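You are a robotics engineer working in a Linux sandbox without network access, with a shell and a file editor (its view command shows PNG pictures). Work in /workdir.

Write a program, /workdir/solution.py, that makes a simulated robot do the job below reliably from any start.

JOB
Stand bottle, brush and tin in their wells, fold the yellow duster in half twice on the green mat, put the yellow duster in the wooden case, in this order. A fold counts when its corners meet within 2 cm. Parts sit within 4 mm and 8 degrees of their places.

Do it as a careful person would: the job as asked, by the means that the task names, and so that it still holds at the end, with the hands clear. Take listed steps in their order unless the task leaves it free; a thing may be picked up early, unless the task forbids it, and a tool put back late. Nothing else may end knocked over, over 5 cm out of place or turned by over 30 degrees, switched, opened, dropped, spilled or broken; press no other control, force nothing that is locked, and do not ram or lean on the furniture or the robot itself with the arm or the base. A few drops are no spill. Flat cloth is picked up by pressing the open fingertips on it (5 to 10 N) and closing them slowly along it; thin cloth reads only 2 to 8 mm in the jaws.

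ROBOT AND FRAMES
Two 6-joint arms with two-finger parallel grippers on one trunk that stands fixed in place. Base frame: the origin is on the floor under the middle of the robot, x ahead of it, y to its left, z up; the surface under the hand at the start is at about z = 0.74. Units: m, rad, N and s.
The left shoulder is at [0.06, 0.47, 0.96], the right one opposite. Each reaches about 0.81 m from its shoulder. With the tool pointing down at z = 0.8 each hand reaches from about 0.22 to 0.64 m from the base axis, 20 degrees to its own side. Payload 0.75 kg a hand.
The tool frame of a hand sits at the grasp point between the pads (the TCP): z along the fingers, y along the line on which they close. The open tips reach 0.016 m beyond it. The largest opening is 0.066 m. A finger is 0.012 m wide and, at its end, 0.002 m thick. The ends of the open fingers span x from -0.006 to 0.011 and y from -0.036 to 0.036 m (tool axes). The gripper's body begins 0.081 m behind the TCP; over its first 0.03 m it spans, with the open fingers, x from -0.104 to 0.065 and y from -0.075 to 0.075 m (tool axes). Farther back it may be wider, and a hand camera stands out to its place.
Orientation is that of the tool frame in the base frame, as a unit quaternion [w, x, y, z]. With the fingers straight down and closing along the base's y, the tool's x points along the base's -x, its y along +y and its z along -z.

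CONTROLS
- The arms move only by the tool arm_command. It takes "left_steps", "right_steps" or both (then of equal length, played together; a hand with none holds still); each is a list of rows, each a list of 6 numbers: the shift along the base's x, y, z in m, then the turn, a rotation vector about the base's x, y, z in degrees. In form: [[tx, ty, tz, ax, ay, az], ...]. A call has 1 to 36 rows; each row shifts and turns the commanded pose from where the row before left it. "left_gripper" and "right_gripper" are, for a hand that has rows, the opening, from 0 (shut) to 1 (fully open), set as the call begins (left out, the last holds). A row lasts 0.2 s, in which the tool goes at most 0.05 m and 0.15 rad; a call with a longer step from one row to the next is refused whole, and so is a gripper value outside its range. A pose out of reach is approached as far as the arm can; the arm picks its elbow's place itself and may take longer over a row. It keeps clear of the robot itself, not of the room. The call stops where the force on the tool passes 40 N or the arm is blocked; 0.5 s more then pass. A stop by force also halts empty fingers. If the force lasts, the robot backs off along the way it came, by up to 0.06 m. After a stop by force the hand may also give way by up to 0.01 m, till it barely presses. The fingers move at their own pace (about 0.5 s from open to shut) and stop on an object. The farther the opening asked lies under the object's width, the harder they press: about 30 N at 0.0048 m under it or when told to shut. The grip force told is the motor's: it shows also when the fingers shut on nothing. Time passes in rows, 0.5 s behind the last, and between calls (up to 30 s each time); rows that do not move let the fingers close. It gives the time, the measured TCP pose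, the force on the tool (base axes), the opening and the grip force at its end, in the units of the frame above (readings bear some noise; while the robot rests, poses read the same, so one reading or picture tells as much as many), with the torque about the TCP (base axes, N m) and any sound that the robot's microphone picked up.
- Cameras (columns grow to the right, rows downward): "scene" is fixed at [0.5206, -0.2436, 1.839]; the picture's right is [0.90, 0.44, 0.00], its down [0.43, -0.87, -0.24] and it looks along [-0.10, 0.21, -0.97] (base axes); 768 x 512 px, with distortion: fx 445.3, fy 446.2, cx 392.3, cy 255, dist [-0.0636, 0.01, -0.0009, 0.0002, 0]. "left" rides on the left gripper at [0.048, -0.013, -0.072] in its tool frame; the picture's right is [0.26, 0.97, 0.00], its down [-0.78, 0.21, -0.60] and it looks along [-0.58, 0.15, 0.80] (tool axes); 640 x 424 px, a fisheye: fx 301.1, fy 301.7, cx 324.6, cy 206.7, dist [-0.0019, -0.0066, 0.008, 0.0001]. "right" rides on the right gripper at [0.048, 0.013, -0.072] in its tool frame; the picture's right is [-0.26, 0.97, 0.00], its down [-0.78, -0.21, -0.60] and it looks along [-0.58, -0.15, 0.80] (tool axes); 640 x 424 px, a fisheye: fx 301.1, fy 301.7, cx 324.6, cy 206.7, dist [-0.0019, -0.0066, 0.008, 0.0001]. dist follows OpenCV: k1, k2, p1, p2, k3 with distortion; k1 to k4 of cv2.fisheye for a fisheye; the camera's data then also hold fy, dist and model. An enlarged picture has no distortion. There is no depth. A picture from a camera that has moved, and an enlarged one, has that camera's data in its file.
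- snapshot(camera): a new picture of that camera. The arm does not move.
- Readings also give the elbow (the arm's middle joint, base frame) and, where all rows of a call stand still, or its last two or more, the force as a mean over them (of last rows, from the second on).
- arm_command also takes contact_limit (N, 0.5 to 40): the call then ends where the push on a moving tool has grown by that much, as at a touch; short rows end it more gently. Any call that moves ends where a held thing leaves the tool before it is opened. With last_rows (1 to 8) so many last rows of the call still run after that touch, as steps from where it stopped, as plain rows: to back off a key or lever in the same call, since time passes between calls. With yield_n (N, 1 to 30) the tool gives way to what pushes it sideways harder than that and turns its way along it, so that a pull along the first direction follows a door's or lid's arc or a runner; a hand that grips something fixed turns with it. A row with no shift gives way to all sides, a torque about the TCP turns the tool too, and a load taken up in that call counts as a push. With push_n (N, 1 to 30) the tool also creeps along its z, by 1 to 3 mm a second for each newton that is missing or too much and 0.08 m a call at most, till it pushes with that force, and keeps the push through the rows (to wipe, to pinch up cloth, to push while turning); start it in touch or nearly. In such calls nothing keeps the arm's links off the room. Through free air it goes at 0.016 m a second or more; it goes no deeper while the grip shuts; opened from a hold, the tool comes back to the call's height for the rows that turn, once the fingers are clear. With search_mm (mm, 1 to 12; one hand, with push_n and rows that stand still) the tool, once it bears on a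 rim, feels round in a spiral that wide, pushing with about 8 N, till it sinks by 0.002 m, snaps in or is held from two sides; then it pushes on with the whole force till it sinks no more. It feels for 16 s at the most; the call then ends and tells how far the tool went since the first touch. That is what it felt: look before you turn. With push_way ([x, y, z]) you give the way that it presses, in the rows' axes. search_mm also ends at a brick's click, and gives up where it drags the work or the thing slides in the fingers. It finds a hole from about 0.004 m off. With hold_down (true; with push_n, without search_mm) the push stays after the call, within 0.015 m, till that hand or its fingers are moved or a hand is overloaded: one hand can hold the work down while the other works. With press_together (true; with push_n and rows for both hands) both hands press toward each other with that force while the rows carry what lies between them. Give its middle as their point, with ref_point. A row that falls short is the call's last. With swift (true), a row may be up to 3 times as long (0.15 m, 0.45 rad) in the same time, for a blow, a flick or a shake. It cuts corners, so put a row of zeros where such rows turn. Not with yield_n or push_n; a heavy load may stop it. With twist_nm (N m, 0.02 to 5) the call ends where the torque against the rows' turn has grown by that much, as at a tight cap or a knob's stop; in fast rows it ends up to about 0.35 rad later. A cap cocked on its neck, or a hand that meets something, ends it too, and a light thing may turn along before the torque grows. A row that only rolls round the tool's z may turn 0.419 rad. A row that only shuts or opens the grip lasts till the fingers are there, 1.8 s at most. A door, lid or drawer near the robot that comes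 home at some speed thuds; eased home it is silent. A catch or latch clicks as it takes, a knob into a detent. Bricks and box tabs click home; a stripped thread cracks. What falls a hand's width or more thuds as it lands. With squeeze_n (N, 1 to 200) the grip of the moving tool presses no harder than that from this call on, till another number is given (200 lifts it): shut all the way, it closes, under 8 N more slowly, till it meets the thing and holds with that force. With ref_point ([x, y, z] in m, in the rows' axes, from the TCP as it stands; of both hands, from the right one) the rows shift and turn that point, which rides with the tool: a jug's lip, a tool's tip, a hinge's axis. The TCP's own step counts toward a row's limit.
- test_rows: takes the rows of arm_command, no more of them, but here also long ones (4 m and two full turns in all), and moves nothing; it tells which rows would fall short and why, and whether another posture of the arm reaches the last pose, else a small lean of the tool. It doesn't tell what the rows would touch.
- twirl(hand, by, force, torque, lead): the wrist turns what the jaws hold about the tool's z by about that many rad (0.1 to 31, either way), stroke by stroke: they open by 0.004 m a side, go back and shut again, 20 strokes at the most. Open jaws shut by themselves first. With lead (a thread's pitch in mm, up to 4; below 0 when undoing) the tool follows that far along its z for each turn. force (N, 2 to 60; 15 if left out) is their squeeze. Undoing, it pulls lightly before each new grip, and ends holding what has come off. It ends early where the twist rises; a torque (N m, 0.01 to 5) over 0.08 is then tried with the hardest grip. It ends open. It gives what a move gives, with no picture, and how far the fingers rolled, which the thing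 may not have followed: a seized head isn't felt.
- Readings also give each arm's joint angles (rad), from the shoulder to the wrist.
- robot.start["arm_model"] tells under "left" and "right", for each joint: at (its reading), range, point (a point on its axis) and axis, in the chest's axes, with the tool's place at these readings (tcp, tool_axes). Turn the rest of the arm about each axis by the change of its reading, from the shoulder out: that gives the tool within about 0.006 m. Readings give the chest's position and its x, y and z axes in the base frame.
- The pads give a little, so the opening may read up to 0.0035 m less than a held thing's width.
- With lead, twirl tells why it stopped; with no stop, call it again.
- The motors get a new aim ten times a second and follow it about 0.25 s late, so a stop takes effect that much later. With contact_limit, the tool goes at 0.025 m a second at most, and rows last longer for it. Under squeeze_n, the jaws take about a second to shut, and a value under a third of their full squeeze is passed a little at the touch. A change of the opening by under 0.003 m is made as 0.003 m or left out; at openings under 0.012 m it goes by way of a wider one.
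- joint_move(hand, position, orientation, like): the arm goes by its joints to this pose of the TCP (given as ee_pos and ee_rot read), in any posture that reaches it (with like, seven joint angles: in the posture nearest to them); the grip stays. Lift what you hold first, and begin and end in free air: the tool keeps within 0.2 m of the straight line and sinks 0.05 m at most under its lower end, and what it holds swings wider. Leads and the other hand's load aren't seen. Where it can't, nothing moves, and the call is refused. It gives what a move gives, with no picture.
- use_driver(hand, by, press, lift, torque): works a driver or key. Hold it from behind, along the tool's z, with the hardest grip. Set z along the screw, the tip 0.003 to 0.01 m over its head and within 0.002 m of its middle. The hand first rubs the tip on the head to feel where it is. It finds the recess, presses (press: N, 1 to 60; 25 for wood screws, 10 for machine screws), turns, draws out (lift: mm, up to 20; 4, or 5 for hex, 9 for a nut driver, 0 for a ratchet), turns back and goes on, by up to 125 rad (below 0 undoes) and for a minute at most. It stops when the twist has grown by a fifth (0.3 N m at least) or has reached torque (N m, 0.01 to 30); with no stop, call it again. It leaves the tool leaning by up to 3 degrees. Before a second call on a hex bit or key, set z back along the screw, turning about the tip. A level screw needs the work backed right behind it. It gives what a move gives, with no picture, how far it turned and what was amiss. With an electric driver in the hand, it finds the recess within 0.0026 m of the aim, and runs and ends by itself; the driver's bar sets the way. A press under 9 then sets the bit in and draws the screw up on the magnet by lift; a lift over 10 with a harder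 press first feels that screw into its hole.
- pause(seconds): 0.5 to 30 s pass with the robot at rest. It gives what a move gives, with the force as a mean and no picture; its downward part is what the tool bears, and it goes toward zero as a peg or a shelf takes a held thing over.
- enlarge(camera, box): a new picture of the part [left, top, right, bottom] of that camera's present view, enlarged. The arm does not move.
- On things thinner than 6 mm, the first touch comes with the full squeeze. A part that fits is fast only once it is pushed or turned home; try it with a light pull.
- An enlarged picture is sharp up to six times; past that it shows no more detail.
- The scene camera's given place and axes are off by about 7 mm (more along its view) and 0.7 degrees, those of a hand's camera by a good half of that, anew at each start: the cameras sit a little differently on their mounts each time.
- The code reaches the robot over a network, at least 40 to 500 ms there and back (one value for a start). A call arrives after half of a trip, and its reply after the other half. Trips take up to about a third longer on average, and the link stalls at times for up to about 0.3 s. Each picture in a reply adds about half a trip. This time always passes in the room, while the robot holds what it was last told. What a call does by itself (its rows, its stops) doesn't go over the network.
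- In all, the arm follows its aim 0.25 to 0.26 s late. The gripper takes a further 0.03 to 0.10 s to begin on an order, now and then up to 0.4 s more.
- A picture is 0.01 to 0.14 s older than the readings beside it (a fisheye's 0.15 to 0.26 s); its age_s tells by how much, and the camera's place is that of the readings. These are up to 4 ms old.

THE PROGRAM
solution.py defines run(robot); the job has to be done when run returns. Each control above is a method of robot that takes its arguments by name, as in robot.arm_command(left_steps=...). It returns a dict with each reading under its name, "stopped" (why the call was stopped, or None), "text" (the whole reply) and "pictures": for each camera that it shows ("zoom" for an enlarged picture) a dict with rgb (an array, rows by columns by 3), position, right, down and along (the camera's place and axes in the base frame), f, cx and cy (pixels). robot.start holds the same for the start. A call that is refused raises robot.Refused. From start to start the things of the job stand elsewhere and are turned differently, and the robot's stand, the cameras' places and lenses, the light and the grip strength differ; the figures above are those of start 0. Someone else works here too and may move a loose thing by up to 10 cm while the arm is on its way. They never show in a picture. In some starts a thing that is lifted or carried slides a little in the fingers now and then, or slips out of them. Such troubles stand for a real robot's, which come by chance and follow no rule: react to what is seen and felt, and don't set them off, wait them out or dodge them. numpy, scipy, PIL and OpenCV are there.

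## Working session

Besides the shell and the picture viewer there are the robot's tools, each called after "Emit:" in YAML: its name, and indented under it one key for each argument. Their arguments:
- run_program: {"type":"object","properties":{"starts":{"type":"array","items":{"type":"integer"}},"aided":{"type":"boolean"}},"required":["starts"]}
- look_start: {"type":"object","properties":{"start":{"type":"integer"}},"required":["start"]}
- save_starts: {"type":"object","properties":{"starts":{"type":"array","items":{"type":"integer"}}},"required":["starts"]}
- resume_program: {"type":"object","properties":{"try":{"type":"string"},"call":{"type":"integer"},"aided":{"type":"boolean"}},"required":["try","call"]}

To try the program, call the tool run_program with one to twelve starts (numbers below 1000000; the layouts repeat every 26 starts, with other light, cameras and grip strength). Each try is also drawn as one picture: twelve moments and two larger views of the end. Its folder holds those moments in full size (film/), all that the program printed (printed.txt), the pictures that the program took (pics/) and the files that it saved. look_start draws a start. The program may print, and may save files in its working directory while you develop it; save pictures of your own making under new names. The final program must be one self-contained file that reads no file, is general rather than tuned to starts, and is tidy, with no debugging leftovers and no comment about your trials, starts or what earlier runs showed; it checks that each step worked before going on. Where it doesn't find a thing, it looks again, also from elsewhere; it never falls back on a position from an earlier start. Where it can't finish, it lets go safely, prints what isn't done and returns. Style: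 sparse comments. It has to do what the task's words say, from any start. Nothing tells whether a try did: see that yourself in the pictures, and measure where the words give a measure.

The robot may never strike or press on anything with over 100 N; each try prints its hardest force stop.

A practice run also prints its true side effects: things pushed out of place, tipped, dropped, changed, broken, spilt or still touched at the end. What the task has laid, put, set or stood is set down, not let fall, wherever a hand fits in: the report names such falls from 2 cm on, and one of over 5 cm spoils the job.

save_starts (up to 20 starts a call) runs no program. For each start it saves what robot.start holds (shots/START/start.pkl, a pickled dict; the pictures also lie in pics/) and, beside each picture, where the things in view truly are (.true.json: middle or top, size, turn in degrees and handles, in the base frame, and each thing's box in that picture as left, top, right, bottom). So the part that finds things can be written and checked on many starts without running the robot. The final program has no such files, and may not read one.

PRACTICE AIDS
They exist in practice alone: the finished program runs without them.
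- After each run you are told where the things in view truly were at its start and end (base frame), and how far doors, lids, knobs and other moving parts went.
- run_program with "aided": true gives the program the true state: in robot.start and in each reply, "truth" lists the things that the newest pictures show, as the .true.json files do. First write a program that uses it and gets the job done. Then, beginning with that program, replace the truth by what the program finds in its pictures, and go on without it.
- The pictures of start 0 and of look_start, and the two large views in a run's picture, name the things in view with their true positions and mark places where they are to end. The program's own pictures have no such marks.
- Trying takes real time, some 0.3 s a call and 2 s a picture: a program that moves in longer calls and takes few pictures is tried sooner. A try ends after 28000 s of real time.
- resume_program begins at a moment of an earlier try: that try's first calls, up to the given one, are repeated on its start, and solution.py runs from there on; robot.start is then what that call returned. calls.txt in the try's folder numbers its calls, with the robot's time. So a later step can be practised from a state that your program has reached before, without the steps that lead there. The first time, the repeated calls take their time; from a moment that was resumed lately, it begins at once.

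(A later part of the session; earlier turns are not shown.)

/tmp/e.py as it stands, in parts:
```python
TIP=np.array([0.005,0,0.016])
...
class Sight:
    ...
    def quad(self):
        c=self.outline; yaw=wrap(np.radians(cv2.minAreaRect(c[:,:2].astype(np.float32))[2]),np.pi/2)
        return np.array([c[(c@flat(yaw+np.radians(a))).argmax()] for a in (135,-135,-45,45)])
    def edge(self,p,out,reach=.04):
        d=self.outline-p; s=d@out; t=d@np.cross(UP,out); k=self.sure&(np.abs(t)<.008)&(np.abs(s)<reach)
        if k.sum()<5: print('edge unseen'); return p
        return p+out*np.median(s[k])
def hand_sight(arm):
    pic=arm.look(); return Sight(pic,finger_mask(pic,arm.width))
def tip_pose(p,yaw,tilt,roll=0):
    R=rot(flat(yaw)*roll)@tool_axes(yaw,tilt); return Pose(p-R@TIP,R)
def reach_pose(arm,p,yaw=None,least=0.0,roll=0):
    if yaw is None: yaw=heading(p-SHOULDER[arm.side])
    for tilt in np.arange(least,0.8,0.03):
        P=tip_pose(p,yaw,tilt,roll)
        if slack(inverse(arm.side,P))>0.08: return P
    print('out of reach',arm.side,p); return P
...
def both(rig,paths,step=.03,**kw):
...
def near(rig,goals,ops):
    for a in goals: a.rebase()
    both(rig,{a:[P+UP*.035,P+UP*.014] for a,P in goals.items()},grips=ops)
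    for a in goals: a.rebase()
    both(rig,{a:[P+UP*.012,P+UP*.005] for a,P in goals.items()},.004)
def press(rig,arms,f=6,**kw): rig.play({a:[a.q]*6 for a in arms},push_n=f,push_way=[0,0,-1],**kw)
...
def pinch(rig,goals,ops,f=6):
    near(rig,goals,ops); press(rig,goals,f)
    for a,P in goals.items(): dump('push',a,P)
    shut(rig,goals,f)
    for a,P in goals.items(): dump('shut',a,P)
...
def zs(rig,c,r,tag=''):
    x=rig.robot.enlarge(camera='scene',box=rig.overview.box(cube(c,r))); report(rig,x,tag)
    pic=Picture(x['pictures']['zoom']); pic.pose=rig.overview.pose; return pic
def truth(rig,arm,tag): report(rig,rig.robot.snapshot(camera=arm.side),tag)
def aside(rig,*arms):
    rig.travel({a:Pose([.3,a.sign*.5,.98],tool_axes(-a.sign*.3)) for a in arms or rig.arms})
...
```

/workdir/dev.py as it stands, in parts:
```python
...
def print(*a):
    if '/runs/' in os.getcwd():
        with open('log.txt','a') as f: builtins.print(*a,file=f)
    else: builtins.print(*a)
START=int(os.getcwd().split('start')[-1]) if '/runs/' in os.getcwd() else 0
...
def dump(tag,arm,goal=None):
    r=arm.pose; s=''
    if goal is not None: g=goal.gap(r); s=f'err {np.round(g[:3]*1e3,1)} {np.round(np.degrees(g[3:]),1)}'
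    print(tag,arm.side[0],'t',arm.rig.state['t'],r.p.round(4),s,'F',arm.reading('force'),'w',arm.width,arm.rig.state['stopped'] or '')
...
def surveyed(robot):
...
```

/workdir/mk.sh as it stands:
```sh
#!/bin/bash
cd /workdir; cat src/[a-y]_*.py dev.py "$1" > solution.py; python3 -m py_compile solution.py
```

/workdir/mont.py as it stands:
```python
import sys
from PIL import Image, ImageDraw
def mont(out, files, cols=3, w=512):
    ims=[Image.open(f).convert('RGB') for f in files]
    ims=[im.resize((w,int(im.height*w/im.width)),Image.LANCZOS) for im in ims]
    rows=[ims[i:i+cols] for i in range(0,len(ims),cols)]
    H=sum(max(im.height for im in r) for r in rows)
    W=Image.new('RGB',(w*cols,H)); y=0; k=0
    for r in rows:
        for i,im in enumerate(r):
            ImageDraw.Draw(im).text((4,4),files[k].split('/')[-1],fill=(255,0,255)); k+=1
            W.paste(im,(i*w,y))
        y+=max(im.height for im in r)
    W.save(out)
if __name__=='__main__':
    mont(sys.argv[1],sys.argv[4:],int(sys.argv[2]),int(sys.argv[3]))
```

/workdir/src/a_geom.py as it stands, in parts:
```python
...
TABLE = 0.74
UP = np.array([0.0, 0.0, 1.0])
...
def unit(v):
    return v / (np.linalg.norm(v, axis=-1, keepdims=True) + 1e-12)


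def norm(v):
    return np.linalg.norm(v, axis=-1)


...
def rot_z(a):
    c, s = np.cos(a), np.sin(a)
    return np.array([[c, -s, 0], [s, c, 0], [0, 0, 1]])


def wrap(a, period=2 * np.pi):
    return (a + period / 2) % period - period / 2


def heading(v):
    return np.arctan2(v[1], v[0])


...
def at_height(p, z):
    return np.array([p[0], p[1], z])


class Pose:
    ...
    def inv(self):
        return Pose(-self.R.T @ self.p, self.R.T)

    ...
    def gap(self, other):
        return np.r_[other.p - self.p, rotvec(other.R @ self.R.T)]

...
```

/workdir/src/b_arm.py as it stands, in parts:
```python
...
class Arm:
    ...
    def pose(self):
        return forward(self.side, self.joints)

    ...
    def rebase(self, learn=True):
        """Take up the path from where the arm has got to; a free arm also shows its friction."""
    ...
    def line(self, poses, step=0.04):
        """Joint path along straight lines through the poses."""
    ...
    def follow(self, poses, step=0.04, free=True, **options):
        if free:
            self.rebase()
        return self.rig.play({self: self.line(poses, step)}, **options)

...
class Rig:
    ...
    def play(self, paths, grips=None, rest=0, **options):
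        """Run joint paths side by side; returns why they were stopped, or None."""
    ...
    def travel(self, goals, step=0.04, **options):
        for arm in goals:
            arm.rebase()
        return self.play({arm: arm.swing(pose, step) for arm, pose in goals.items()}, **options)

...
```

View /workdir/v/a.png

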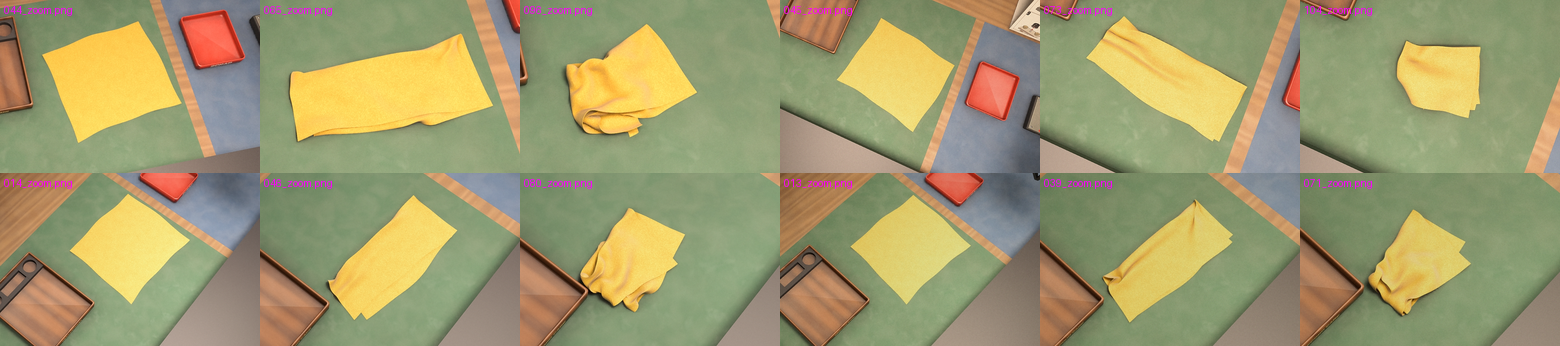

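```bash
cd /workdir && cat >> cl2.py <<'E'
def drag(rig,arm,k,goal_c,goal_yaw,f):
    A,B,C,D=k; c=k.mean(0); yaw=heading(unit(D-A+C-B)); way=unit(goal_c-c)
    now=Pose(c,rot_z(yaw)); end=Pose(goal_c,rot_z(goal_yaw))
    d=now.inv().R@way; s=1/max(abs(d[0])/.095,abs(d[1])/.105); p=d*s
    h=yaw+wrap(heading(d),np.pi); h=h if abs(h)<np.pi/2 else h-np.pi*np.sign(h)
    h=np.clip(h,-.9,1.2)
    P=reach_pose(arm,now@p,h); Q=reach_pose(arm,end@p,h+goal_yaw-yaw)
    rig.travel({arm:P+UP*.05},grips={arm:.066}); near(rig,{arm:P},{arm:.066}); press(rig,[arm],f); dump('pushd',arm,P)
    lead=unit(Q.p-P.p)*.002*f
    arm.follow([Q+lead],.012,free=False,push_n=f,push_way=[0,0,-1]); dump('dragged',arm,Q)
    arm.follow([arm.pose+UP*.01,arm.pose+UP*.08],.02,free=False); aside(rig,arm)
E
cat > e10.py <<'E'
def run(robot):
    rig,case=surveyed(robot); L,R=rig.arms
    V=[2,8,10,3,13,22,28,34,36,29,39,48].index(START); print('variant',V); rng=np.random.default_rng(START)
    c=np.array([.42,min(case.p[1]-.105-.025-.145,-.075),TABLE])
    for i in range(3):
        S=Sight(zs(rig,[.47,-.13,TABLE],[.27,.27,0],'look')); A,B,C,D=k=S.quad(); yaw=heading(D-A+C-B); print('off',k.mean(0)-c,np.degrees(yaw))
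        if norm(k.mean(0)-c)<.025 and abs(yaw)<.15 or i==2: break
        drag(rig,R,k,c,0,[2,4,6][V%3])
    for trial in range(4):
        op=rng.choice([.048,.056,.065]); f=rng.choice([3,6,10]); sq=rng.choice([30,6]); iy=rng.choice([.009,.014])
        if trial==3: f=6
        if trial:
            A,B,C,D=rig.true+gauge
        else: gauge=(k-rig.true).mean(0)*[1,1,0]
        u=unit(D-A+C-B)*[1,1,0]; v=np.cross(UP,u); yaw=heading(u)
        EL=at_height((A+D)/2,TABLE); ER=at_height((B+C)/2,TABLE)
        PL=reach_pose(L,EL-v*iy,yaw-np.pi/2); PR=reach_pose(R,ER+v*iy,yaw+np.pi/2,.1)
        rig.travel({L:PL+UP*.06,R:PR+UP*.06},grips={L:op,R:op},rest=1)
        EL=hand_sight(L).edge(EL,v); ER=hand_sight(R).edge(ER,-v)
        PL=reach_pose(L,EL-v*iy,yaw-np.pi/2); PR=reach_pose(R,ER+v*iy,yaw+np.pi/2,.1); G={L:PL,R:PR}
        near(rig,G,{}); press(rig,G,float(f)); truth(rig,L,'pressed'); k0=rig.true; p0={a:a.pose for a in G}
        rig.play({a:[a.q]*(8 if sq>8 else 16) for a in G},grips={a:0 for a in G},push_n=float(f),push_way=[0,0,-1],squeeze_n=float(sq)); truth(rig,L,'shut'); k1=rig.true
        mv=(k1-k0)@u*1e3; out=[]
        for a,i,j in ((L,0,3),(R,1,2)):
            t=a.pose@TIP-gauge; e=G[a].gap(p0[a])
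            out.append(f'{a.side[0]} w {a.width:.4f} moved {mv[i]:.0f} {mv[j]:.0f} asym {((t-k1[i])@u-(k1[j]-t)@u)*1e3:.0f} roll {np.degrees(e[3:]@v):.1f} z {e[2]*1e3:.1f}')
        print('SAMPLE',trial,op,f,sq,iy,'|',' | '.join(out))
        if trial<3:
            rig.play({a:[a.q]*6 for a in G},grips={a:op for a in G},push_n=3,push_way=[0,0,-1],squeeze_n=30)
            both(rig,{a:[G[a]+UP*.05] for a in G},.02); truth(rig,L,'undone')
    rig.play({a:[a.q]*2 for a in G},grips={a:0 for a in G},squeeze_n=30)
    both(rig,{L:[PL+UP*.02],R:[PR+UP*.02]},.01)
    w=norm((PL@TIP-PR@TIP)[:2])/2-.001; N=.253; n=N/2-op/2; cy=c[1]; xn=.305
    def at(x,z): return {L:reach_pose(L,np.array([x,cy+w,TABLE+z]),-np.pi/2,.0),R:reach_pose(R,np.array([x,cy-w,TABLE+z]),np.pi/2,.1)}
    def go(pts,step=.03):
        P=[at(*p) for p in pts]; arms=list(P[0]); [a.rebase() for a in arms]; both(rig,{a:[p[a] for p in P] for a in arms},step)
    go([((EL+ER)[0]/2,n+.02),(xn-.035,n+.02)]); rig.robot.pause(seconds=.5); truth(rig,L,'hang')
    go([(xn-.02,n),(xn+n-.02,.03),(xn+n,.012)],.02); truth(rig,L,'laid')
    P=at(xn+n+.02,.012); rig.play({a:a.line([P[a]],.007) for a in (L,R)},grips={L:.03,R:.03}); go([(xn+n+.02,.08)],.015); aside(rig)
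    S=Sight(zs(rig,[.37,cy,TABLE],[.1,.18,0],'FOLD1')); A,B,C,D=S.quad()
    # centre hang
    v=unit(A-B+D-C); u=np.cross(v,UP); yaw=heading(u); op=[.05,.065][V%2]; ins=[.008,.014][V//2%2]; way=V//4; print('fold2',op,ins,way)
    E=S.edge(A/4+B/4+C/4+D/4+u*.063,u)
    rig.travel({R:reach_pose(R,E-u*ins,yaw)+UP*.06},grips={R:op},rest=1); E=hand_sight(R).edge(E,u); P=reach_pose(R,E-u*ins,yaw)
    pinch(rig,{R:P},{R:op}); truth(rig,R,'pinched')
    n=.192-op/2*.75
    T=P@TIP
    def at(y,z): return {R:reach_pose(R,np.array([.40,y,TABLE+z]),0)}
    R.follow([P+UP*.03],.01,free=False); R.follow([P+UP*(n+.02)-u*.06],.02); go([(-.2,n+.025)]); rig.robot.pause(seconds=1)
    rig.travel({L:tip_pose(np.array([.33,.0,TABLE+.16]),-1.2,.9)},rest=1); truth(rig,L,'hang2'); aside(rig,L)
    if way==0: go([(-.19,n),(-.2+n,.03),(-.18+n,.012)],.02); y=-.18+n
    if way==1: go([(-.17,n),(-.17+n*.7,n*.6),(-.17+n,.04),(-.15+n,.012)],.02); y=-.15+n
    if way==2: go([(-.03,n+.025),(-.04,n),(-.03-n,.03),(-.05-n,.012)],.02); y=-.05-n
    truth(rig,R,'laid2'); y+=.015*(1 if way<2 else -1)
    rig.play({R:R.line([at(y,.012)[R]],.005)},grips={R:.03}); go([(y,.08)],.015); aside(rig,R)
    zs(rig,[.4,-.12,TABLE],[.14,.15,0],'FOLD2')
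E
cat cl2.py e10.py > /tmp/e.py && ./mk.sh /tmp/e.py
```

```text
(no output)
```

Emit:
run_program:
  starts: [2,8,10,3,13,22,28,34,36,29,39,48]
  aided: true

```text
start 2: the program ran to its end; ended at 169 s after 94 calls; force stops 0; side effects: none; picture: runs/017_start2/film.png
truly, at the start (base frame, m): fluid bottle middle [0.62, 0.411, 0.782], turned -1.0 degrees; record brush middle [0.516, 0.405, 0.759], turned -2.0 degrees; putty tin middle [0.314, 0.382, 0.757], turned -145.0 degrees; yellow duster middle [0.555, -0.097, 0.74], its own corners [[0.384, 0.004, 0.741], [0.474, -0.271, 0.741], [0.717, -0.196, 0.741], [0.627, 0.078, 0.743]], 100% lying open; green mat top [0.435, 0.07, 0.74], turned 90.0 degrees; wooden case top [0.496, 0.21, 0.745], turned -90.0 degrees
truly, at the end (base frame, m): fluid bottle middle [0.62, 0.411, 0.782], turned -1.0 degrees; record brush middle [0.516, 0.405, 0.759], turned -2.0 degrees; putty tin middle [0.314, 0.382, 0.757], turned -145.0 degrees; yellow duster middle [0.388, -0.059, 0.751], its own corners [[0.359, -0.12, 0.741], [0.376, -0.149, 0.752], [0.387, -0.136, 0.741], [0.38, -0.141, 0.741]], 25% lying open; green mat top [0.435, 0.07, 0.74], turned 90.0 degrees; wooden case top [0.496, 0.21, 0.745], turned -90.0 degrees; switch spacer middle [0.475, -0.568, 0.807], turned -90.0 degrees; switch spacer middle [0.475, -0.568, 0.783], turned -90.0 degrees; green wafer middle [0.475, -0.6, 0.795], turned -90.0 degrees; switch spacer middle [0.475, -0.632, 0.807], turned -90.0 degrees; selector base middle [0.475, -0.6, 0.8], turned -90.0 degrees; scrap tray middle [0.49, -0.4, 0.752], turned -90.0 degrees; new wafer middle [0.45, -0.795, 0.765], turned -90.0 degrees; burnt wafer middle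 [0.61, -0.61, 0.743], turned -98.0 degrees; scale plate middle [0.545, -0.795, 0.764], turned -90.0 degrees

start 8: the program ran to its end; ended at 162 s after 94 calls; force stops 0; side effects: none; picture: runs/017_start8/film.png
truly, at the start (base frame, m): fluid bottle middle [0.702, 0.256, 0.782], turned 22.0 degrees; record brush middle [0.578, 0.409, 0.759], turned -168.0 degrees; putty tin middle [0.467, 0.426, 0.757], turned 88.0 degrees; yellow duster middle [0.501, -0.119, 0.74], its own corners [[0.337, -0.006, 0.741], [0.408, -0.287, 0.741], [0.655, -0.23, 0.741], [0.584, 0.051, 0.743]], 100% lying open; green mat top [0.435, 0.07, 0.74], turned 90.0 degrees; wooden case top [0.496, 0.21, 0.745], turned -90.0 degrees; wooden case middle [0.525, 0.21, 0.755], turned -90.0 degrees
truly, at the end (base frame, m): fluid bottle middle [0.702, 0.256, 0.782], turned 22.0 degrees; record brush middle [0.578, 0.409, 0.759], turned -168.0 degrees; putty tin middle [0.467, 0.426, 0.757], turned 88.0 degrees; yellow duster middle [0.398, -0.066, 0.748], its own corners [[0.428, -0.147, 0.741], [0.383, -0.155, 0.741], [0.422, -0.149, 0.742], [0.424, -0.15, 0.741]], 27% lying open; green mat top [0.435, 0.07, 0.74], turned 90.0 degrees; wooden case top [0.496, 0.21, 0.745], turned -90.0 degrees; selector base middle [0.475, -0.6, 0.8], turned -90.0 degrees; scrap tray middle [0.49, -0.4, 0.752], turned -90.0 degrees; new wafer middle [0.45, -0.795, 0.765], turned -90.0 degrees; scale plate middle [0.545, -0.795, 0.764], turned -90.0 degrees; parking board middle [0.55, -0.795, 0.751], turned -90.0 degrees

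start 10: the program ran to its end; ended at 178 s after 94 calls; force stops 0; side effects: none; picture: runs/017_start10/film.png
truly, at the start (base frame, m): fluid bottle middle [0.644, 0.43, 0.782], turned 54.0 degrees; record brush middle [0.479, 0.422, 0.759], turned 15.0 degrees; putty tin middle [0.575, 0.385, 0.757], turned -39.0 degrees; yellow duster middle [0.55, -0.104, 0.74], its own corners [[0.44, 0.063, 0.741], [0.401, -0.224, 0.741], [0.651, -0.264, 0.741], [0.691, 0.022, 0.743]], 100% lying open; green mat top [0.435, 0.07, 0.74], turned 90.0 degrees; wooden case top [0.496, 0.21, 0.745], turned -90.0 degrees; wooden case middle [0.525, 0.21, 0.755], turned -90.0 degrees
truly, at the end (base frame, m): fluid bottle middle [0.644, 0.43, 0.782], turned 54.0 degrees; record brush middle [0.479, 0.422, 0.759], turned 15.0 degrees; putty tin middle [0.575, 0.385, 0.757], turned -39.0 degrees; yellow duster middle [0.41, -0.071, 0.752], its own corners [[0.369, -0.142, 0.741], [0.367, -0.178, 0.743], [0.478, -0.155, 0.741], [0.416, -0.1, 0.741]], 32% lying open; green mat top [0.435, 0.07, 0.74], turned 90.0 degrees; wooden case top [0.496, 0.21, 0.745], turned -90.0 degrees; switch spacer middle [0.475, -0.568, 0.807], turned -90.0 degrees; switch spacer middle [0.475, -0.568, 0.783], turned -90.0 degrees; green wafer middle [0.475, -0.6, 0.795], turned -90.0 degrees; switch spacer middle [0.475, -0.632, 0.807], turned -90.0 degrees; selector base middle [0.475, -0.6, 0.8], turned -90.0 degrees; scrap tray middle [0.49, -0.4, 0.752], turned -90.0 degrees; new wafer middle [0.45, -0.795, 0.765], turned -90.0 degrees; burnt wafer middle [0.61, -0.61, 0.743], turned -98.0 degrees; scale plate middle [0.545, -0.795, 0.764], turned -90.0 degrees

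start 3: the program ran to its end; ended at 174 s after 94 calls; force stops 0; side effects: none; picture: runs/017_start3/film.png
truly, at the start (base frame, m): fluid bottle middle [0.598, 0.371, 0.782], turned 158.0 degrees; record brush middle [0.685, 0.352, 0.759], turned 141.0 degrees; putty tin middle [0.308, 0.308, 0.757], turned 151.0 degrees; yellow duster middle [0.498, -0.175, 0.74], its own corners [[0.372, -0.02, 0.741], [0.362, -0.309, 0.741], [0.615, -0.323, 0.741], [0.625, -0.035, 0.743]], 100% lying open; green mat top [0.435, 0.02, 0.74], turned 90.0 degrees; wooden case top [0.496, 0.16, 0.745], turned -90.0 degrees
truly, at the end (base frame, m): fluid bottle middle [0.598, 0.371, 0.782], turned 158.0 degrees; record brush middle [0.685, 0.352, 0.759], turned 141.0 degrees; putty tin middle [0.308, 0.308, 0.757], turned 151.0 degrees; yellow duster middle [0.404, -0.058, 0.753], its own corners [[0.418, -0.109, 0.741], [0.372, -0.157, 0.741], [0.403, -0.148, 0.741], [0.448, -0.104, 0.74]], 26% lying open; green mat top [0.435, 0.02, 0.74], turned 90.0 degrees; wooden case top [0.496, 0.16, 0.745], turned -90.0 degrees; switch spacer middle [0.475, -0.618, 0.807], turned -90.0 degrees; switch spacer middle [0.475, -0.618, 0.783], turned -90.0 degrees; green wafer middle [0.475, -0.65, 0.795], turned -90.0 degrees; scrap tray middle [0.49, -0.45, 0.752], turned -90.0 degrees; switch spacer middle [0.475, -0.682, 0.807], turned -90.0 degrees; selector base middle [0.475, -0.65, 0.8], turned -90.0 degrees; burnt wafer middle [0.61, -0.66, 0.743], turned -98.0 degrees; new wafer middle [0.45, -0.845, 0.765], turned -90.0 degrees

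start 13: the program ran to its end; ended at 208 s after 94 calls; force stops 0; side effects: none; picture: runs/017_start13/film.png
truly, at the start (base frame, m): fluid bottle middle [0.661, 0.303, 0.782], turned -94.0 degrees; record brush middle [0.467, 0.367, 0.759], turned -27.0 degrees; putty tin middle [0.346, 0.286, 0.757], turned -169.0 degrees; yellow duster middle [0.499, -0.167, 0.74], its own corners [[0.367, -0.018, 0.741], [0.369, -0.307, 0.741], [0.622, -0.31, 0.741], [0.62, -0.021, 0.743]], 100% lying open; green mat top [0.435, 0.02, 0.74], turned 90.0 degrees; wooden case top [0.496, 0.16, 0.745], turned -90.0 degrees; wooden case middle [0.525, 0.16, 0.755], turned -90.0 degrees
truly, at the end (base frame, m): fluid bottle middle [0.661, 0.303, 0.782], turned -94.0 degrees; record brush middle [0.467, 0.367, 0.759], turned -27.0 degrees; putty tin middle [0.346, 0.286, 0.757], turned -169.0 degrees; yellow duster middle [0.39, -0.021, 0.753], its own corners [[0.366, -0.078, 0.745], [0.373, -0.108, 0.742], [0.378, -0.119, 0.741], [0.386, -0.098, 0.741]], 24% lying open; green mat top [0.435, 0.02, 0.74], turned 90.0 degrees; wooden case top [0.496, 0.16, 0.745], turned -90.0 degrees; switch spacer middle [0.475, -0.618, 0.807], turned -90.0 degrees; switch spacer middle [0.475, -0.618, 0.783], turned -90.0 degrees; green wafer middle [0.475, -0.65, 0.795], turned -90.0 degrees; scrap tray middle [0.49, -0.45, 0.752], turned -90.0 degrees; switch spacer middle [0.475, -0.682, 0.807], turned -90.0 degrees; selector base middle [0.475, -0.65, 0.8], turned -90.0 degrees; burnt wafer middle [0.61, -0.66, 0.743], turned -98.0 degrees; new wafer middle [0.45, -0.845, 0.765], turned -90.0 degrees

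start 22: the program ran to its end; ended at 167 s after 94 calls; force stops 0; side effects: none; picture: runs/017_start22/film.png
truly, at the start (base frame, m): fluid bottle middle [0.701, 0.239, 0.782], turned -169.0 degrees; record brush middle [0.372, 0.361, 0.759], turned 133.0 degrees; putty tin middle [0.455, 0.34, 0.757], turned 44.0 degrees; yellow duster middle [0.549, -0.145, 0.74], its own corners [[0.435, 0.018, 0.741], [0.403, -0.27, 0.741], [0.655, -0.303, 0.741], [0.686, -0.015, 0.743]], 100% lying open; green mat top [0.435, 0.02, 0.74], turned 90.0 degrees; wooden case top [0.496, 0.16, 0.745], turned -90.0 degrees; wooden case middle [0.525, 0.16, 0.755], turned -90.0 degrees
truly, at the end (base frame, m): fluid bottle middle [0.701, 0.239, 0.782], turned -169.0 degrees; record brush middle [0.372, 0.361, 0.759], turned 133.0 degrees; putty tin middle [0.455, 0.34, 0.757], turned 44.0 degrees; yellow duster middle [0.404, -0.051, 0.756], its own corners [[0.398, -0.137, 0.741], [0.383, -0.15, 0.741], [0.436, -0.127, 0.743], [0.428, -0.116, 0.749]], 24% lying open; green mat top [0.435, 0.02, 0.74], turned 90.0 degrees; wooden case top [0.496, 0.16, 0.745], turned -90.0 degrees; green wafer middle [0.475, -0.65, 0.795], turned -90.0 degrees; scrap tray middle [0.49, -0.45, 0.752], turned -90.0 degrees; switch spacer middle [0.475, -0.682, 0.807], turned -90.0 degrees; selector base middle [0.475, -0.65, 0.8], turned -90.0 degrees; new wafer middle [0.45, -0.845, 0.765], turned -90.0 degrees

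start 28: the program ran to its end; ended at 172 s after 94 calls; force stops 0; side effects: none; picture: runs/017_start28/film.png
truly, at the start (base frame, m): fluid bottle middle [0.62, 0.411, 0.782], turned -1.0 degrees; record brush middle [0.516, 0.405, 0.759], turned -2.0 degrees; putty tin middle [0.314, 0.382, 0.757], turned -145.0 degrees; yellow duster middle [0.555, -0.097, 0.74], its own corners [[0.384, 0.004, 0.741], [0.474, -0.27, 0.741], [0.717, -0.196, 0.741], [0.627, 0.078, 0.743]], 100% lying open; green mat top [0.435, 0.07, 0.74], turned 90.0 degrees; wooden case top [0.496, 0.21, 0.745], turned -90.0 degrees; wooden case middle [0.525, 0.21, 0.755], turned -90.0 degrees
truly, at the end (base frame, m): fluid bottle middle [0.62, 0.411, 0.782], turned -1.0 degrees; record brush middle [0.516, 0.405, 0.759], turned -2.0 degrees; putty tin middle [0.314, 0.382, 0.757], turned -145.0 degrees; yellow duster middle [0.41, -0.038, 0.754], its own corners [[0.435, -0.101, 0.741], [0.366, -0.128, 0.741], [0.443, -0.135, 0.741], [0.447, -0.078, 0.741]], 27% lying open; green mat top [0.435, 0.07, 0.74], turned 90.0 degrees; wooden case top [0.496, 0.21, 0.745], turned -90.0 degrees; switch spacer middle [0.475, -0.568, 0.807], turned -90.0 degrees; switch spacer middle [0.475, -0.568, 0.783], turned -90.0 degrees; green wafer middle [0.475, -0.6, 0.795], turned -90.0 degrees; switch spacer middle [0.475, -0.632, 0.807], turned -90.0 degrees; selector base middle [0.475, -0.6, 0.8], turned -90.0 degrees; scrap tray middle [0.49, -0.4, 0.752], turned -90.0 degrees; new wafer middle [0.45, -0.795, 0.765], turned -90.0 degrees; burnt wafer middle [0.61, -0.61, 0.743], turned -98.0 degrees; scale plate middle [0.545, -0.795, 0.764], turned -90.0 degrees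; parking board middle [0.55, -0.795, 0.751], turned -90.0 degrees

start 34: the program ran to its end; ended at 154 s after 86 calls; force stops 0; side effects: none; picture: runs/017_start34/film.png
truly, at the start (base frame, m): fluid bottle middle [0.702, 0.256, 0.782], turned 22.0 degrees; record brush middle [0.578, 0.409, 0.759], turned -168.0 degrees; putty tin middle [0.467, 0.426, 0.757], turned 88.0 degrees; yellow duster middle [0.501, -0.119, 0.74], its own corners [[0.337, -0.006, 0.741], [0.408, -0.287, 0.741], [0.655, -0.23, 0.741], [0.584, 0.051, 0.743]], 100% lying open; green mat top [0.435, 0.07, 0.74], turned 90.0 degrees; wooden case top [0.496, 0.21, 0.745], turned -90.0 degrees; wooden case middle [0.525, 0.21, 0.755], turned -90.0 degrees
truly, at the end (base frame, m): fluid bottle middle [0.702, 0.256, 0.782], turned 22.0 degrees; record brush middle [0.578, 0.409, 0.759], turned -168.0 degrees; putty tin middle [0.467, 0.426, 0.757], turned 88.0 degrees; yellow duster middle [0.379, -0.049, 0.749], its own corners [[0.324, -0.172, 0.741], [0.393, -0.108, 0.747], [0.459, -0.002, 0.742], [0.36, -0.163, 0.753]], 32% lying open; green mat top [0.435, 0.07, 0.74], turned 90.0 degrees; wooden case top [0.496, 0.21, 0.745], turned -90.0 degrees; green wafer middle [0.475, -0.6, 0.795], turned -90.0 degrees; selector base middle [0.475, -0.6, 0.8], turned -90.0 degrees; scrap tray middle [0.49, -0.4, 0.752], turned -90.0 degrees; new wafer middle [0.45, -0.795, 0.765], turned -90.0 degrees; burnt wafer middle [0.61, -0.61, 0.743], turned -98.0 degrees; wooden case middle [0.525, 0.21, 0.755], turned -90.0 degrees

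start 36: the program ran to its end; ended at 191 s after 94 calls; force stops 0; side effects: none; picture: runs/017_start36/film.png
truly, at the start (base frame, m): fluid bottle middle [0.644, 0.43, 0.782], turned 54.0 degrees; record brush middle [0.479, 0.422, 0.759], turned 15.0 degrees; putty tin middle [0.575, 0.385, 0.757], turned -39.0 degrees; yellow duster middle [0.55, -0.104, 0.74], its own corners [[0.44, 0.063, 0.741], [0.401, -0.224, 0.741], [0.651, -0.264, 0.741], [0.691, 0.022, 0.743]], 100% lying open; green mat top [0.435, 0.07, 0.74], turned 90.0 degrees; wooden case top [0.496, 0.21, 0.745], turned -90.0 degrees; wooden case middle [0.525, 0.21, 0.755], turned -90.0 degrees
truly, at the end (base frame, m): fluid bottle middle [0.644, 0.43, 0.782], turned 54.0 degrees; record brush middle [0.479, 0.422, 0.759], turned 15.0 degrees; putty tin middle [0.575, 0.385, 0.757], turned -39.0 degrees; yellow duster middle [0.397, -0.165, 0.756], its own corners [[0.459, -0.118, 0.742], [0.355, -0.156, 0.749], [0.375, -0.105, 0.741], [0.495, -0.092, 0.757]], 23% lying open; green mat top [0.435, 0.07, 0.74], turned 90.0 degrees; wooden case top [0.496, 0.21, 0.745], turned -90.0 degrees; green wafer middle [0.475, -0.6, 0.795], turned -90.0 degrees; switch spacer middle [0.475, -0.632, 0.807], turned -90.0 degrees; selector base middle [0.475, -0.6, 0.8], turned -90.0 degrees; scrap tray middle [0.49, -0.4, 0.752], turned -90.0 degrees; new wafer middle [0.45, -0.795, 0.765], turned -90.0 degrees; burnt wafer middle [0.61, -0.61, 0.743], turned -98.0 degrees

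start 29: the program ran to its end; ended at 172 s after 94 calls; force stops 0; side effects: none; picture: runs/017_start29/film.png
truly, at the start (base frame, m): fluid bottle middle [0.598, 0.371, 0.782], turned 158.0 degrees; record brush middle [0.685, 0.352, 0.759], turned 141.0 degrees; putty tin middle [0.308, 0.308, 0.757], turned 151.0 degrees; yellow duster middle [0.498, -0.175, 0.74], its own corners [[0.372, -0.02, 0.741], [0.362, -0.309, 0.741], [0.615, -0.323, 0.741], [0.625, -0.035, 0.743]], 100% lying open; green mat top [0.435, 0.02, 0.74], turned 90.0 degrees; wooden case top [0.496, 0.16, 0.745], turned -90.0 degrees
truly, at the end (base frame, m): fluid bottle middle [0.598, 0.371, 0.782], turned 158.0 degrees; record brush middle [0.685, 0.352, 0.759], turned 141.0 degrees; putty tin middle [0.308, 0.308, 0.757], turned 151.0 degrees; yellow duster middle [0.36, -0.175, 0.751], its own corners [[0.316, -0.091, 0.741], [0.368, -0.143, 0.741], [0.377, -0.128, 0.741], [0.412, -0.086, 0.741]], 25% lying open; green mat top [0.435, 0.02, 0.74], turned 90.0 degrees; wooden case top [0.496, 0.16, 0.745], turned -90.0 degrees; switch spacer middle [0.475, -0.618, 0.807], turned -90.0 degrees; switch spacer middle [0.475, -0.618, 0.783], turned -90.0 degrees; green wafer middle [0.475, -0.65, 0.795], turned -90.0 degrees; scrap tray middle [0.49, -0.45, 0.752], turned -90.0 degrees; switch spacer middle [0.475, -0.682, 0.807], turned -90.0 degrees; selector base middle [0.475, -0.65, 0.8], turned -90.0 degrees; new wafer middle [0.45, -0.845, 0.765], turned -90.0 degrees; burnt wafer middle [0.61, -0.66, 0.743], turned -98.0 degrees

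start 39: the program ran to its end; ended at 157 s after 94 calls; force stops 0; side effects: none; picture: runs/017_start39/film.png
truly, at the start (base frame, m): fluid bottle middle [0.661, 0.303, 0.782], turned -94.0 degrees; record brush middle [0.467, 0.367, 0.759], turned -27.0 degrees; putty tin middle [0.346, 0.286, 0.757], turned -169.0 degrees; yellow duster middle [0.499, -0.167, 0.74], its own corners [[0.367, -0.018, 0.741], [0.369, -0.307, 0.741], [0.622, -0.31, 0.741], [0.62, -0.021, 0.743]], 100% lying open; green mat top [0.435, 0.02, 0.74], turned 90.0 degrees; wooden case top [0.496, 0.16, 0.745], turned -90.0 degrees; wooden case middle [0.525, 0.16, 0.755], turned -90.0 degrees
truly, at the end (base frame, m): fluid bottle middle [0.661, 0.303, 0.782], turned -94.0 degrees; record brush middle [0.467, 0.367, 0.759], turned -27.0 degrees; putty tin middle [0.346, 0.286, 0.757], turned -169.0 degrees; yellow duster middle [0.42, -0.144, 0.752], its own corners [[0.407, -0.074, 0.744], [0.359, -0.134, 0.745], [0.463, -0.052, 0.743], [0.454, -0.04, 0.752]], 26% lying open; green mat top [0.435, 0.02, 0.74], turned 90.0 degrees; wooden case top [0.496, 0.16, 0.745], turned -90.0 degrees; switch spacer middle [0.475, -0.618, 0.807], turned -90.0 degrees; switch spacer middle [0.475, -0.618, 0.783], turned -90.0 degrees; green wafer middle [0.475, -0.65, 0.795], turned -90.0 degrees; switch spacer middle [0.475, -0.682, 0.807], turned -90.0 degrees; scrap tray middle [0.49, -0.45, 0.752], turned -90.0 degrees; selector base middle [0.475, -0.65, 0.8], turned -90.0 degrees; new wafer middle [0.45, -0.845, 0.765], turned -90.0 degrees; burnt wafer middle [0.61, -0.66, 0.743], turned -98.0 degrees

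start 48: the program ran to its end; ended at 163 s after 94 calls; force stops 0; side effects: none; picture: runs/017_start48/film.png
truly, at the start (base frame, m): fluid bottle middle [0.701, 0.239, 0.782], turned -169.0 degrees; record brush middle [0.372, 0.361, 0.759], turned 133.0 degrees; putty tin middle [0.455, 0.34, 0.757], turned 44.0 degrees; yellow duster middle [0.549, -0.145, 0.74], its own corners [[0.435, 0.018, 0.741], [0.403, -0.27, 0.741], [0.655, -0.303, 0.741], [0.686, -0.015, 0.743]], 100% lying open; green mat top [0.435, 0.02, 0.74], turned 90.0 degrees; wooden case top [0.496, 0.16, 0.745], turned -90.0 degrees; wooden case middle [0.525, 0.16, 0.755], turned -90.0 degrees
truly, at the end (base frame, m): fluid bottle middle [0.701, 0.239, 0.782], turned -169.0 degrees; record brush middle [0.372, 0.361, 0.759], turned 133.0 degrees; putty tin middle [0.455, 0.34, 0.757], turned 44.0 degrees; yellow duster middle [0.379, -0.17, 0.753], its own corners [[0.338, -0.096, 0.741], [0.348, -0.119, 0.742], [0.43, -0.09, 0.742], [0.384, -0.081, 0.741]], 24% lying open; green mat top [0.435, 0.02, 0.74], turned 90.0 degrees; wooden case top [0.496, 0.16, 0.745], turned -90.0 degrees; green wafer middle [0.475, -0.65, 0.795], turned -90.0 degrees; scrap tray middle [0.49, -0.45, 0.752], turned -90.0 degrees; switch spacer middle [0.475, -0.682, 0.807], turned -90.0 degrees; selector base middle [0.475, -0.65, 0.8], turned -90.0 degrees; new wafer middle [0.45, -0.845, 0.765], turned -90.0 degrees
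```

```bash
cd /workdir; for s in 2 8 10 3 13 22 28 34 36 29 39 48; do echo == $s $(grep -E '^off' runs/017_start$s/log.txt | sed 's/off//; s/\(\.[0-9]\)[0-9]*$/\1/' | tr '\n' ' '); grep -E '^(SAMPLE|STOP|out of)' runs/017_start$s/log.txt | cut -c7-140;  grep -E '^(FOLD1|hang2|FOLD2)' runs/017_start$s/log.txt | sed 's/ w \[[^]]*\]//; s/, /,/g'; done; f=""; for s in 2 8 10 3 13 22 28 34 36 29 39 48; do f="$f $(ls runs/017_start$s/pics/*zoom.png | tail -2)"; done; python3 mont.py v/a.png 6 260 $f
```

```text
== 2 [ 0.126 -0.026 0. ] 15.8 [ 0.127 -0.024 0. ] 15.4 [0.005 0.004 0. ] -1.3
 0 0.065 3 30 0.009 | l w 0.0021 moved 36 -42 asym 17 roll 0.1 z 2.2 | r w 0.0023 moved 31 -42 asym 5 roll -0.0 z 0.4
 1 0.056 10 30 0.009 | l w 0.0023 moved -1 10 asym -9 roll -0.9 z 2.6 | r w 0.0023 moved 27 -36 asym 17 roll -0.6 z 0.5
 2 0.056 6 6 0.014 | l w 0.0023 moved 2 1 asym -4 roll -0.2 z 2.1 | r w 0.0021 moved 11 1 asym -3 roll -0.1 z 0.7
 3 0.065 6 6 0.009 | l w 0.0084 moved 6 2 asym -8 roll -0.6 z 2.5 | r w 0.0027 moved 33 2 asym -25 roll -0.3 z 1.0
FOLD1 [[305,76,744],[318,-212,756],[329,-205,741],[296,77,741]] top 0.757 open 0.48 AD 10 BC 20 max 290
hang2 [[325,-153,741],[341,-182,741],[319,-161,741],[340,-139,741]] top 0.894 open 0.14 AD 21 BC 30 max 43
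FOLD2 [[359,-120,741],[376,-149,752],[387,-136,741],[380,-141,741]] top 0.777 open 0.25 AD 30 BC 20 max 35
== 8 [ 0.076 -0.044 0. ] 13.2 [0.023 0.018 0. ] 6.5 [0.005 0.012 0. ] 3.0
 0 0.065 3 30 0.014 | l w 0.0018 moved 26 -10 asym -23 roll 0.2 z 0.9 | r w 0.0027 moved 32 -34 asym 5 roll 0.0 z -1.1
 1 0.048 3 6 0.014 | l w 0.0073 moved 20 1 asym -20 roll 0.0 z 0.8 | r w 0.0022 moved -0 -14 asym 26 roll -0.5 z -0.8
 2 0.056 10 30 0.009 | l w 0.0025 moved 26 -9 asym -14 roll -0.2 z 0.8 | r w 0.0029 moved 37 -22 asym -9 roll -0.6 z -0.9
 3 0.056 6 30 0.009 | l w 0.0023 moved 46 -5 asym -41 roll -0.2 z 0.9 | r w 0.0023 moved 19 -27 asym 25 roll -1.0 z -0.5
FOLD1 [[325,82,741],[311,-205,741],[326,-227,741],[302,62,741]] top 0.763 open 0.53 AD 30 BC 27 max 309
hang2 [[379,-176,741],[347,-224,752],[377,-198,743],[375,-187,741]] top 0.918 open 0.12 AD 12 BC 41 max 59
FOLD2 [[428,-147,741],[383,-155,741],[422,-149,742],[424,-150,741]] top 0.768 open 0.27 AD 5 BC 39 max 46
== 10 [ 0.131 -0.016 0. ] -8.5 [ 0.13 -0.015 0. ] -9.1 [ 0.016 -0.012 0. ] -14.5
 0 0.065 10 30 0.009 | l w 0.0026 moved 35 -20 asym -13 roll -0.5 z 2.6 | r w 0.0026 moved 26 -27 asym 12 roll 0.0 z 0.9
 1 0.065 10 6 0.009 | l w 0.0035 moved 22 -34 asym 9 roll -0.2 z 2.9 | r w 0.0070 moved 30 -1 asym -16 roll -1.4 z 2.1
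 2 0.065 6 30 0.009 | l w 0.0026 moved 20 -14 asym 8 roll -1.0 z 4.2 | r w 0.0019 moved 20 7 asym -12 roll -1.6 z 2.2
 reach left [0.482 0.029 0.74 ]
 reach left [0.481 0.023 0.74 ]
 3 0.056 6 30 0.014 | l w 0.0026 moved 24 -22 asym 2 roll -0.2 z 5.2 | r w 0.0032 moved 15 -26 asym 24 roll 0.1 z 0.9
FOLD1 [[309,78,741],[298,-211,741],[343,-229,741],[315,59,741]] top 0.762 open 0.51 AD 20 BC 48 max 309
hang2 [[325,-178,741],[314,-185,741],[415,-156,741],[368,-161,741]] top 0.892 open 0.16 AD 46 BC 105 max 105
FOLD2 [[369,-142,741],[367,-178,743],[478,-155,741],[416,-100,741]] top 0.781 open 0.32 AD 63 BC 113 max 113
== 3 [ 0.077 -0.056 0. ] -3.6 [ 0.077 -0.054 0. ] -4.4 [ 0.002 -0.009 0. ] -5.9
 0 0.065 3 30 0.009 | l w 0.0017 moved 47 2 asym -42 roll -1.1 z 2.1 | r w 0.0026 moved 33 -30 asym -4 roll -0.0 z 1.0
 1 0.048 10 6 0.014 | l w 0.0026 moved 1 -21 asym 22 roll -0.5 z 2.1 | r w 0.0112 moved 13 -6 asym 11 roll -1.6 z 1.7
 2 0.048 3 30 0.009 | l w 0.0023 moved 0 -16 asym 18 roll 0.3 z 2.1 | r w 0.0020 moved 10 -10 asym 19 roll -0.8 z 1.4
 3 0.056 6 30 0.009 | l w 0.0017 moved 13 -1 asym -6 roll -0.6 z 2.5 | r w 0.0023 moved 37 -44 asym 17 roll -0.2 z 1.0
FOLD1 [[300,23,741],[319,-266,741],[338,-269,741],[314,19,741]] top 0.758 open 0.49 AD 15 BC 19 max 294
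hang2 [[383,-193,784],[348,-236,788],[365,-221,789],[406,-187,785]] top 0.955 open 0.13 AD 24 BC 23 max 76
FOLD2 [[418,-109,741],[372,-157,741],[403,-148,741],[448,-104,740]] top 0.777 open 0.26 AD 30 BC 32 max 93
== 13 [ 0.077 -0.05 0. ] -0.9 [ 0.076 -0.048 0. ] -1.3 [ 0.002 -0.005 0. ] -7.6
 0 0.065 10 6 0.014 | l w 0.0021 moved 28 -7 asym -25 roll -0.6 z 2.8 | r w 0.0034 moved 35 -32 asym 0 roll -0.2 z 1.3
 1 0.048 10 6 0.009 | l w 0.0027 moved 27 -13 asym -7 roll -0.7 z 2.6 | r w 0.0032 moved 33 -17 asym -5 roll -0.5 z 1.7
 2 0.048 3 6 0.014 | l w 0.0021 moved -3 -7 asym 10 roll -0.5 z 3.3 | r w 0.0027 moved 19 -7 asym -2 roll 0.5 z 1.8
 3 0.056 6 6 0.009 | l w 0.0023 moved 7 -12 asym 12 roll -0.5 z 3.2 | r w 0.0027 moved 19 -5 asym -3 roll -0.9 z 2.0
FOLD1 [[297,31,741],[315,-259,741],[318,-261,741],[309,26,741]] top 0.766 open 0.49 AD 13 BC 4 max 293
hang2 [[326,-204,758],[352,-260,762],[347,-257,744],[346,-228,755]] top 0.925 open 0.12 AD 31 BC 19 max 62
FOLD2 [[366,-78,745],[373,-108,742],[378,-119,741],[386,-98,741]] top 0.782 open 0.24 AD 29 BC 12 max 43
== 22 [ 0.121 -0.026 0. ] -7.6 [ 0.003 -0.014 0. ] -10.5 [-0.009 -0.002 0. ] -6.2
 0 0.065 6 6 0.009 | l w 0.0078 moved 28 -17 asym -8 roll -0.0 z 3.5 | r w 0.0027 moved 31 -41 asym 11 roll -0.2 z 1.2
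 1 0.065 3 30 0.014 | l w 0.0022 moved 22 7 asym -29 roll -0.4 z 4.1 | r w 0.0032 moved 7 -12 asym 3 roll -0.1 z 1.3
 2 0.048 6 30 0.014 | l w 0.0018 moved 19 -16 asym 3 roll -0.1 z 3.7 | r w 0.0019 moved 29 4 asym -21 roll -0.6 z 1.6
 3 0.048 6 30 0.014 | l w 0.0022 moved 15 -14 asym 1 roll 0.2 z 3.6 | r w 0.0037 moved -25 -19 asym 44 roll -0.1 z 1.5
FOLD1 [[302,43,741],[291,-244,741],[360,-275,741],[305,9,741]] top 0.765 open 0.56 AD 34 BC 76 max 323
hang2 [[375,-189,741],[351,-248,741],[400,-225,748],[388,-217,749]] top 0.913 open 0.17 AD 32 BC 55 max 64
FOLD2 [[398,-137,741],[383,-150,741],[436,-127,743],[428,-116,749]] top 0.78 open 0.24 AD 37 BC 58 max 58
== 28 [ 0.128 -0.021 0. ] 15.9 [ 0.129 -0.018 0. ] 14.8 [0.011 0.006 0. ] -0.5
 0 0.056 10 30 0.014 | l w 0.0000 moved 29 22 asym -43 roll -0.6 z 1.8 | r w 0.0022 moved 20 -17 asym -3 roll -0.7 z -0.3
 1 0.065 10 6 0.009 | l w 0.0019 moved 34 -4 asym -25 roll -0.8 z 2.1 | r w 0.0106 moved 29 -18 asym -5 roll -0.6 z -0.1
 2 0.048 3 6 0.009 | l w 0.0022 moved 15 -19 asym 6 roll 0.4 z 1.5 | r w 0.0022 moved 15 -16 asym 8 roll 0.1 z -0.3
 3 0.056 6 30 0.014 | l w 0.0022 moved 14 -14 asym 10 roll -0.3 z 1.8 | r w 0.0034 moved 29 -27 asym -2 roll -0.2 z -0.2
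FOLD1 [[288,65,742],[323,-223,741],[329,-227,741],[292,59,741]] top 0.756 open 0.53 AD 7 BC 7 max 295
hang2 [[394,-209,741],[340,-243,746],[390,-208,741],[420,-168,741]] top 0.908 open 0.16 AD 49 BC 61 max 110
FOLD2 [[435,-101,741],[366,-128,741],[443,-135,741],[447,-78,741]] top 0.782 open 0.27 AD 26 BC 77 max 95
== 34 [ 0.077 -0.04 0. ] 13.5 [0.006 0.005 0. ] -1.1
 0 0.048 3 30 0.014 | l w 0.0023 moved 19 -24 asym 0 roll -0.2 z 0.2 | r w 0.0020 moved 26 -10 asym -9 roll -0.4 z -0.4
 1 0.048 3 30 0.014 | l w 0.0023 moved 20 -17 asym 0 roll -0.6 z 0.4 | r w 0.0000 moved -6 -9 asym 25 roll -1.0 z -0.3
 2 0.048 6 30 0.014 | l w 0.0023 moved 17 -15 asym -3 roll -0.3 z -0.1 | r w 0.0025 moved 17 -49 asym 32 roll -0.1 z -0.6
 3 0.048 6 30 0.014 | l w 0.0020 moved 17 -19 asym -1 roll -0.5 z 0.2 | r w 0.0040 moved 18 15 asym -33 roll -0.7 z 0.2
topped in row 2 (right hand): the held thing left the tool; the commanded pose is now the measured one
FOLD1 [[307,92,741],[310,-150,741],[466,-56,741],[322,74,740]] top 0.786 open 0.43 AD 23 BC 182 max 242
hang2 [[317,-160,741],[377,-235,815],[449,-208,899],[351,-195,741]] top 0.941 open 0.15 AD 49 BC 114 max 211
FOLD2 [[324,-172,741],[393,-108,747],[459,-2,742],[360,-163,753]] top 0.773 open 0.32 AD 39 BC 125 max 217
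== 36 [ 0.129 -0.017 0. ] -8.9 [ 0.037 -0.01 0. ] -13.9 [ 0.01 -0.01 0. ] -10.7
 0 0.056 3 30 0.009 | l w 0.0000 moved 27 22 asym -44 roll -1.1 z 1.4 | r w 0.0023 moved 19 -44 asym 28 roll -0.2 z 1.7
 1 0.056 10 6 0.009 | l w 0.0000 moved 26 10 asym -27 roll -2.0 z 2.0 | r w 0.0101 moved 23 -9 asym -7 roll -0.9 z 2.0
 2 0.065 10 30 0.014 | l w 0.0020 moved 38 -0 asym -24 roll -1.1 z 1.7 | r w 0.0031 moved 27 -32 asym 8 roll -0.1 z 1.7
 3 0.065 6 30 0.014 | l w 0.0043 moved 33 -24 asym 1 roll -0.1 z 1.0 | r w 0.0027 moved 32 -35 asym -2 roll -0.1 z 1.7
FOLD1 [[311,60,741],[323,-226,741],[304,-227,741],[306,61,741]] top 0.761 open 0.52 AD 5 BC 19 max 288
hang2 [[392,-193,757],[352,-247,757],[362,-208,741],[368,-165,741]] top 0.913 open 0.14 AD 40 BC 43 max 85
FOLD2 [[459,-118,742],[355,-156,749],[375,-105,741],[495,-92,757]] top 0.787 open 0.23 AD 47 BC 55 max 154
== 29 [ 0.079 -0.057 0. ] -3.2 [ 0.075 -0.05 0. ] -4.5 [ 0.003 -0.01 0. ] -7.6
 0 0.065 3 6 0.014 | l w 0.0036 moved 35 -32 asym 1 roll -0.5 z 1.7 | r w 0.0122 moved 25 -25 asym 3 roll -0.3 z 1.6
 1 0.048 6 6 0.009 | l w 0.0116 moved 16 -18 asym 18 roll -1.3 z 1.9 | r w 0.0073 moved 24 -15 asym 0 roll -0.4 z 1.3
 2 0.056 3 6 0.009 | l w 0.0026 moved 7 -32 asym 33 roll -0.6 z 1.8 | r w 0.0023 moved 18 -20 asym 7 roll 0.2 z 1.6
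 3 0.056 6 30 0.009 | l w 0.0086 moved 5 -24 asym 31 roll -0.5 z 1.5 | r w 0.0023 moved 26 1 asym -1 roll -1.6 z 1.9
FOLD1 [[287,28,741],[296,-263,741],[305,-250,741],[324,38,741]] top 0.758 open 0.54 AD 38 BC 16 max 302
hang2 [[332,-196,782],[368,-236,788],[363,-231,789],[406,-156,781]] top 0.948 open 0.15 AD 84 BC 7 max 89
FOLD2 [[316,-91,741],[368,-143,741],[377,-128,741],[412,-86,741]] top 0.785 open 0.25 AD 96 BC 17 max 96
== 39 [ 0.076 -0.048 0. ] -1.0 [ 0.074 -0.044 0. ] -1.9 [ 0.004 -0.005 0. ] -7.9
 0 0.065 6 30 0.014 | l w 0.0000 moved 33 30 asym -51 roll -0.7 z 3.1 | r w 0.0025 moved 33 -40 asym 11 roll -0.2 z 1.9
 1 0.065 3 30 0.009 | l w 0.0019 moved 34 -3 asym -29 roll -0.8 z 3.2 | r w 0.0025 moved 28 -48 asym 19 roll 0.2 z 1.8
 2 0.065 6 30 0.014 | l w 0.0019 moved 33 -4 asym -25 roll -0.2 z 3.4 | r w 0.0059 moved 12 -1 asym 7 roll -0.1 z 2.0
 3 0.065 6 6 0.009 | l w 0.0021 moved 35 -1 asym -25 roll -0.9 z 3.4 | r w 0.0025 moved 3 -31 asym 33 roll -0.7 z 2.0
FOLD1 [[312,47,741],[304,-242,741],[317,-269,741],[310,13,741]] top 0.763 open 0.54 AD 34 BC 30 max 316
hang2 [[353,-219,757],[326,-266,769],[400,-188,741],[363,-168,741]] top 0.92 open 0.17 AD 54 BC 111 max 111
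FOLD2 [[407,-74,744],[359,-134,745],[463,-52,743],[454,-40,752]] top 0.781 open 0.26 AD 59 BC 132 max 134
== 48 [ 0.121 -0.027 0. ] -7.6 [ 0.028 -0.01 0. ] -11.8 [ 0.005 -0.01 0. ] -8.4
 0 0.048 6 30 0.014 | l w 0.0023 moved 18 -16 asym 1 roll -0.2 z 2.0 | r w 0.0020 moved 18 -58 asym 43 roll -0.4 z 1.0
 1 0.065 6 30 0.014 | l w 0.0038 moved 19 -19 asym 1 roll -0.6 z 2.1 | r w 0.0031 moved 33 7 asym -28 roll -0.1 z 1.1
 2 0.065 6 6 0.014 | l w 0.0052 moved 13 -20 asym 12 roll -0.6 z 2.2 | r w 0.0043 moved 29 2 asym -28 roll -0.3 z 0.8
 3 0.056 6 30 0.014 | l w 0.0032 moved 6 -14 asym 11 roll -0.2 z 2.2 | r w 0.0029 moved 33 6 asym -32 roll -0.2 z 1.0
FOLD1 [[312,32,742],[338,-257,741],[309,-249,741],[313,39,741]] top 0.762 open 0.5 AD 7 BC 30 max 297
hang2 [[348,-191,797],[346,-218,795],[414,-188,765],[388,-191,779]] top 0.951 open 0.14 AD 44 BC 80 max 80
FOLD2 [[338,-96,741],[348,-119,742],[430,-90,742],[384,-81,741]] top 0.778 open 0.24 AD 48 BC 87 max 92
```

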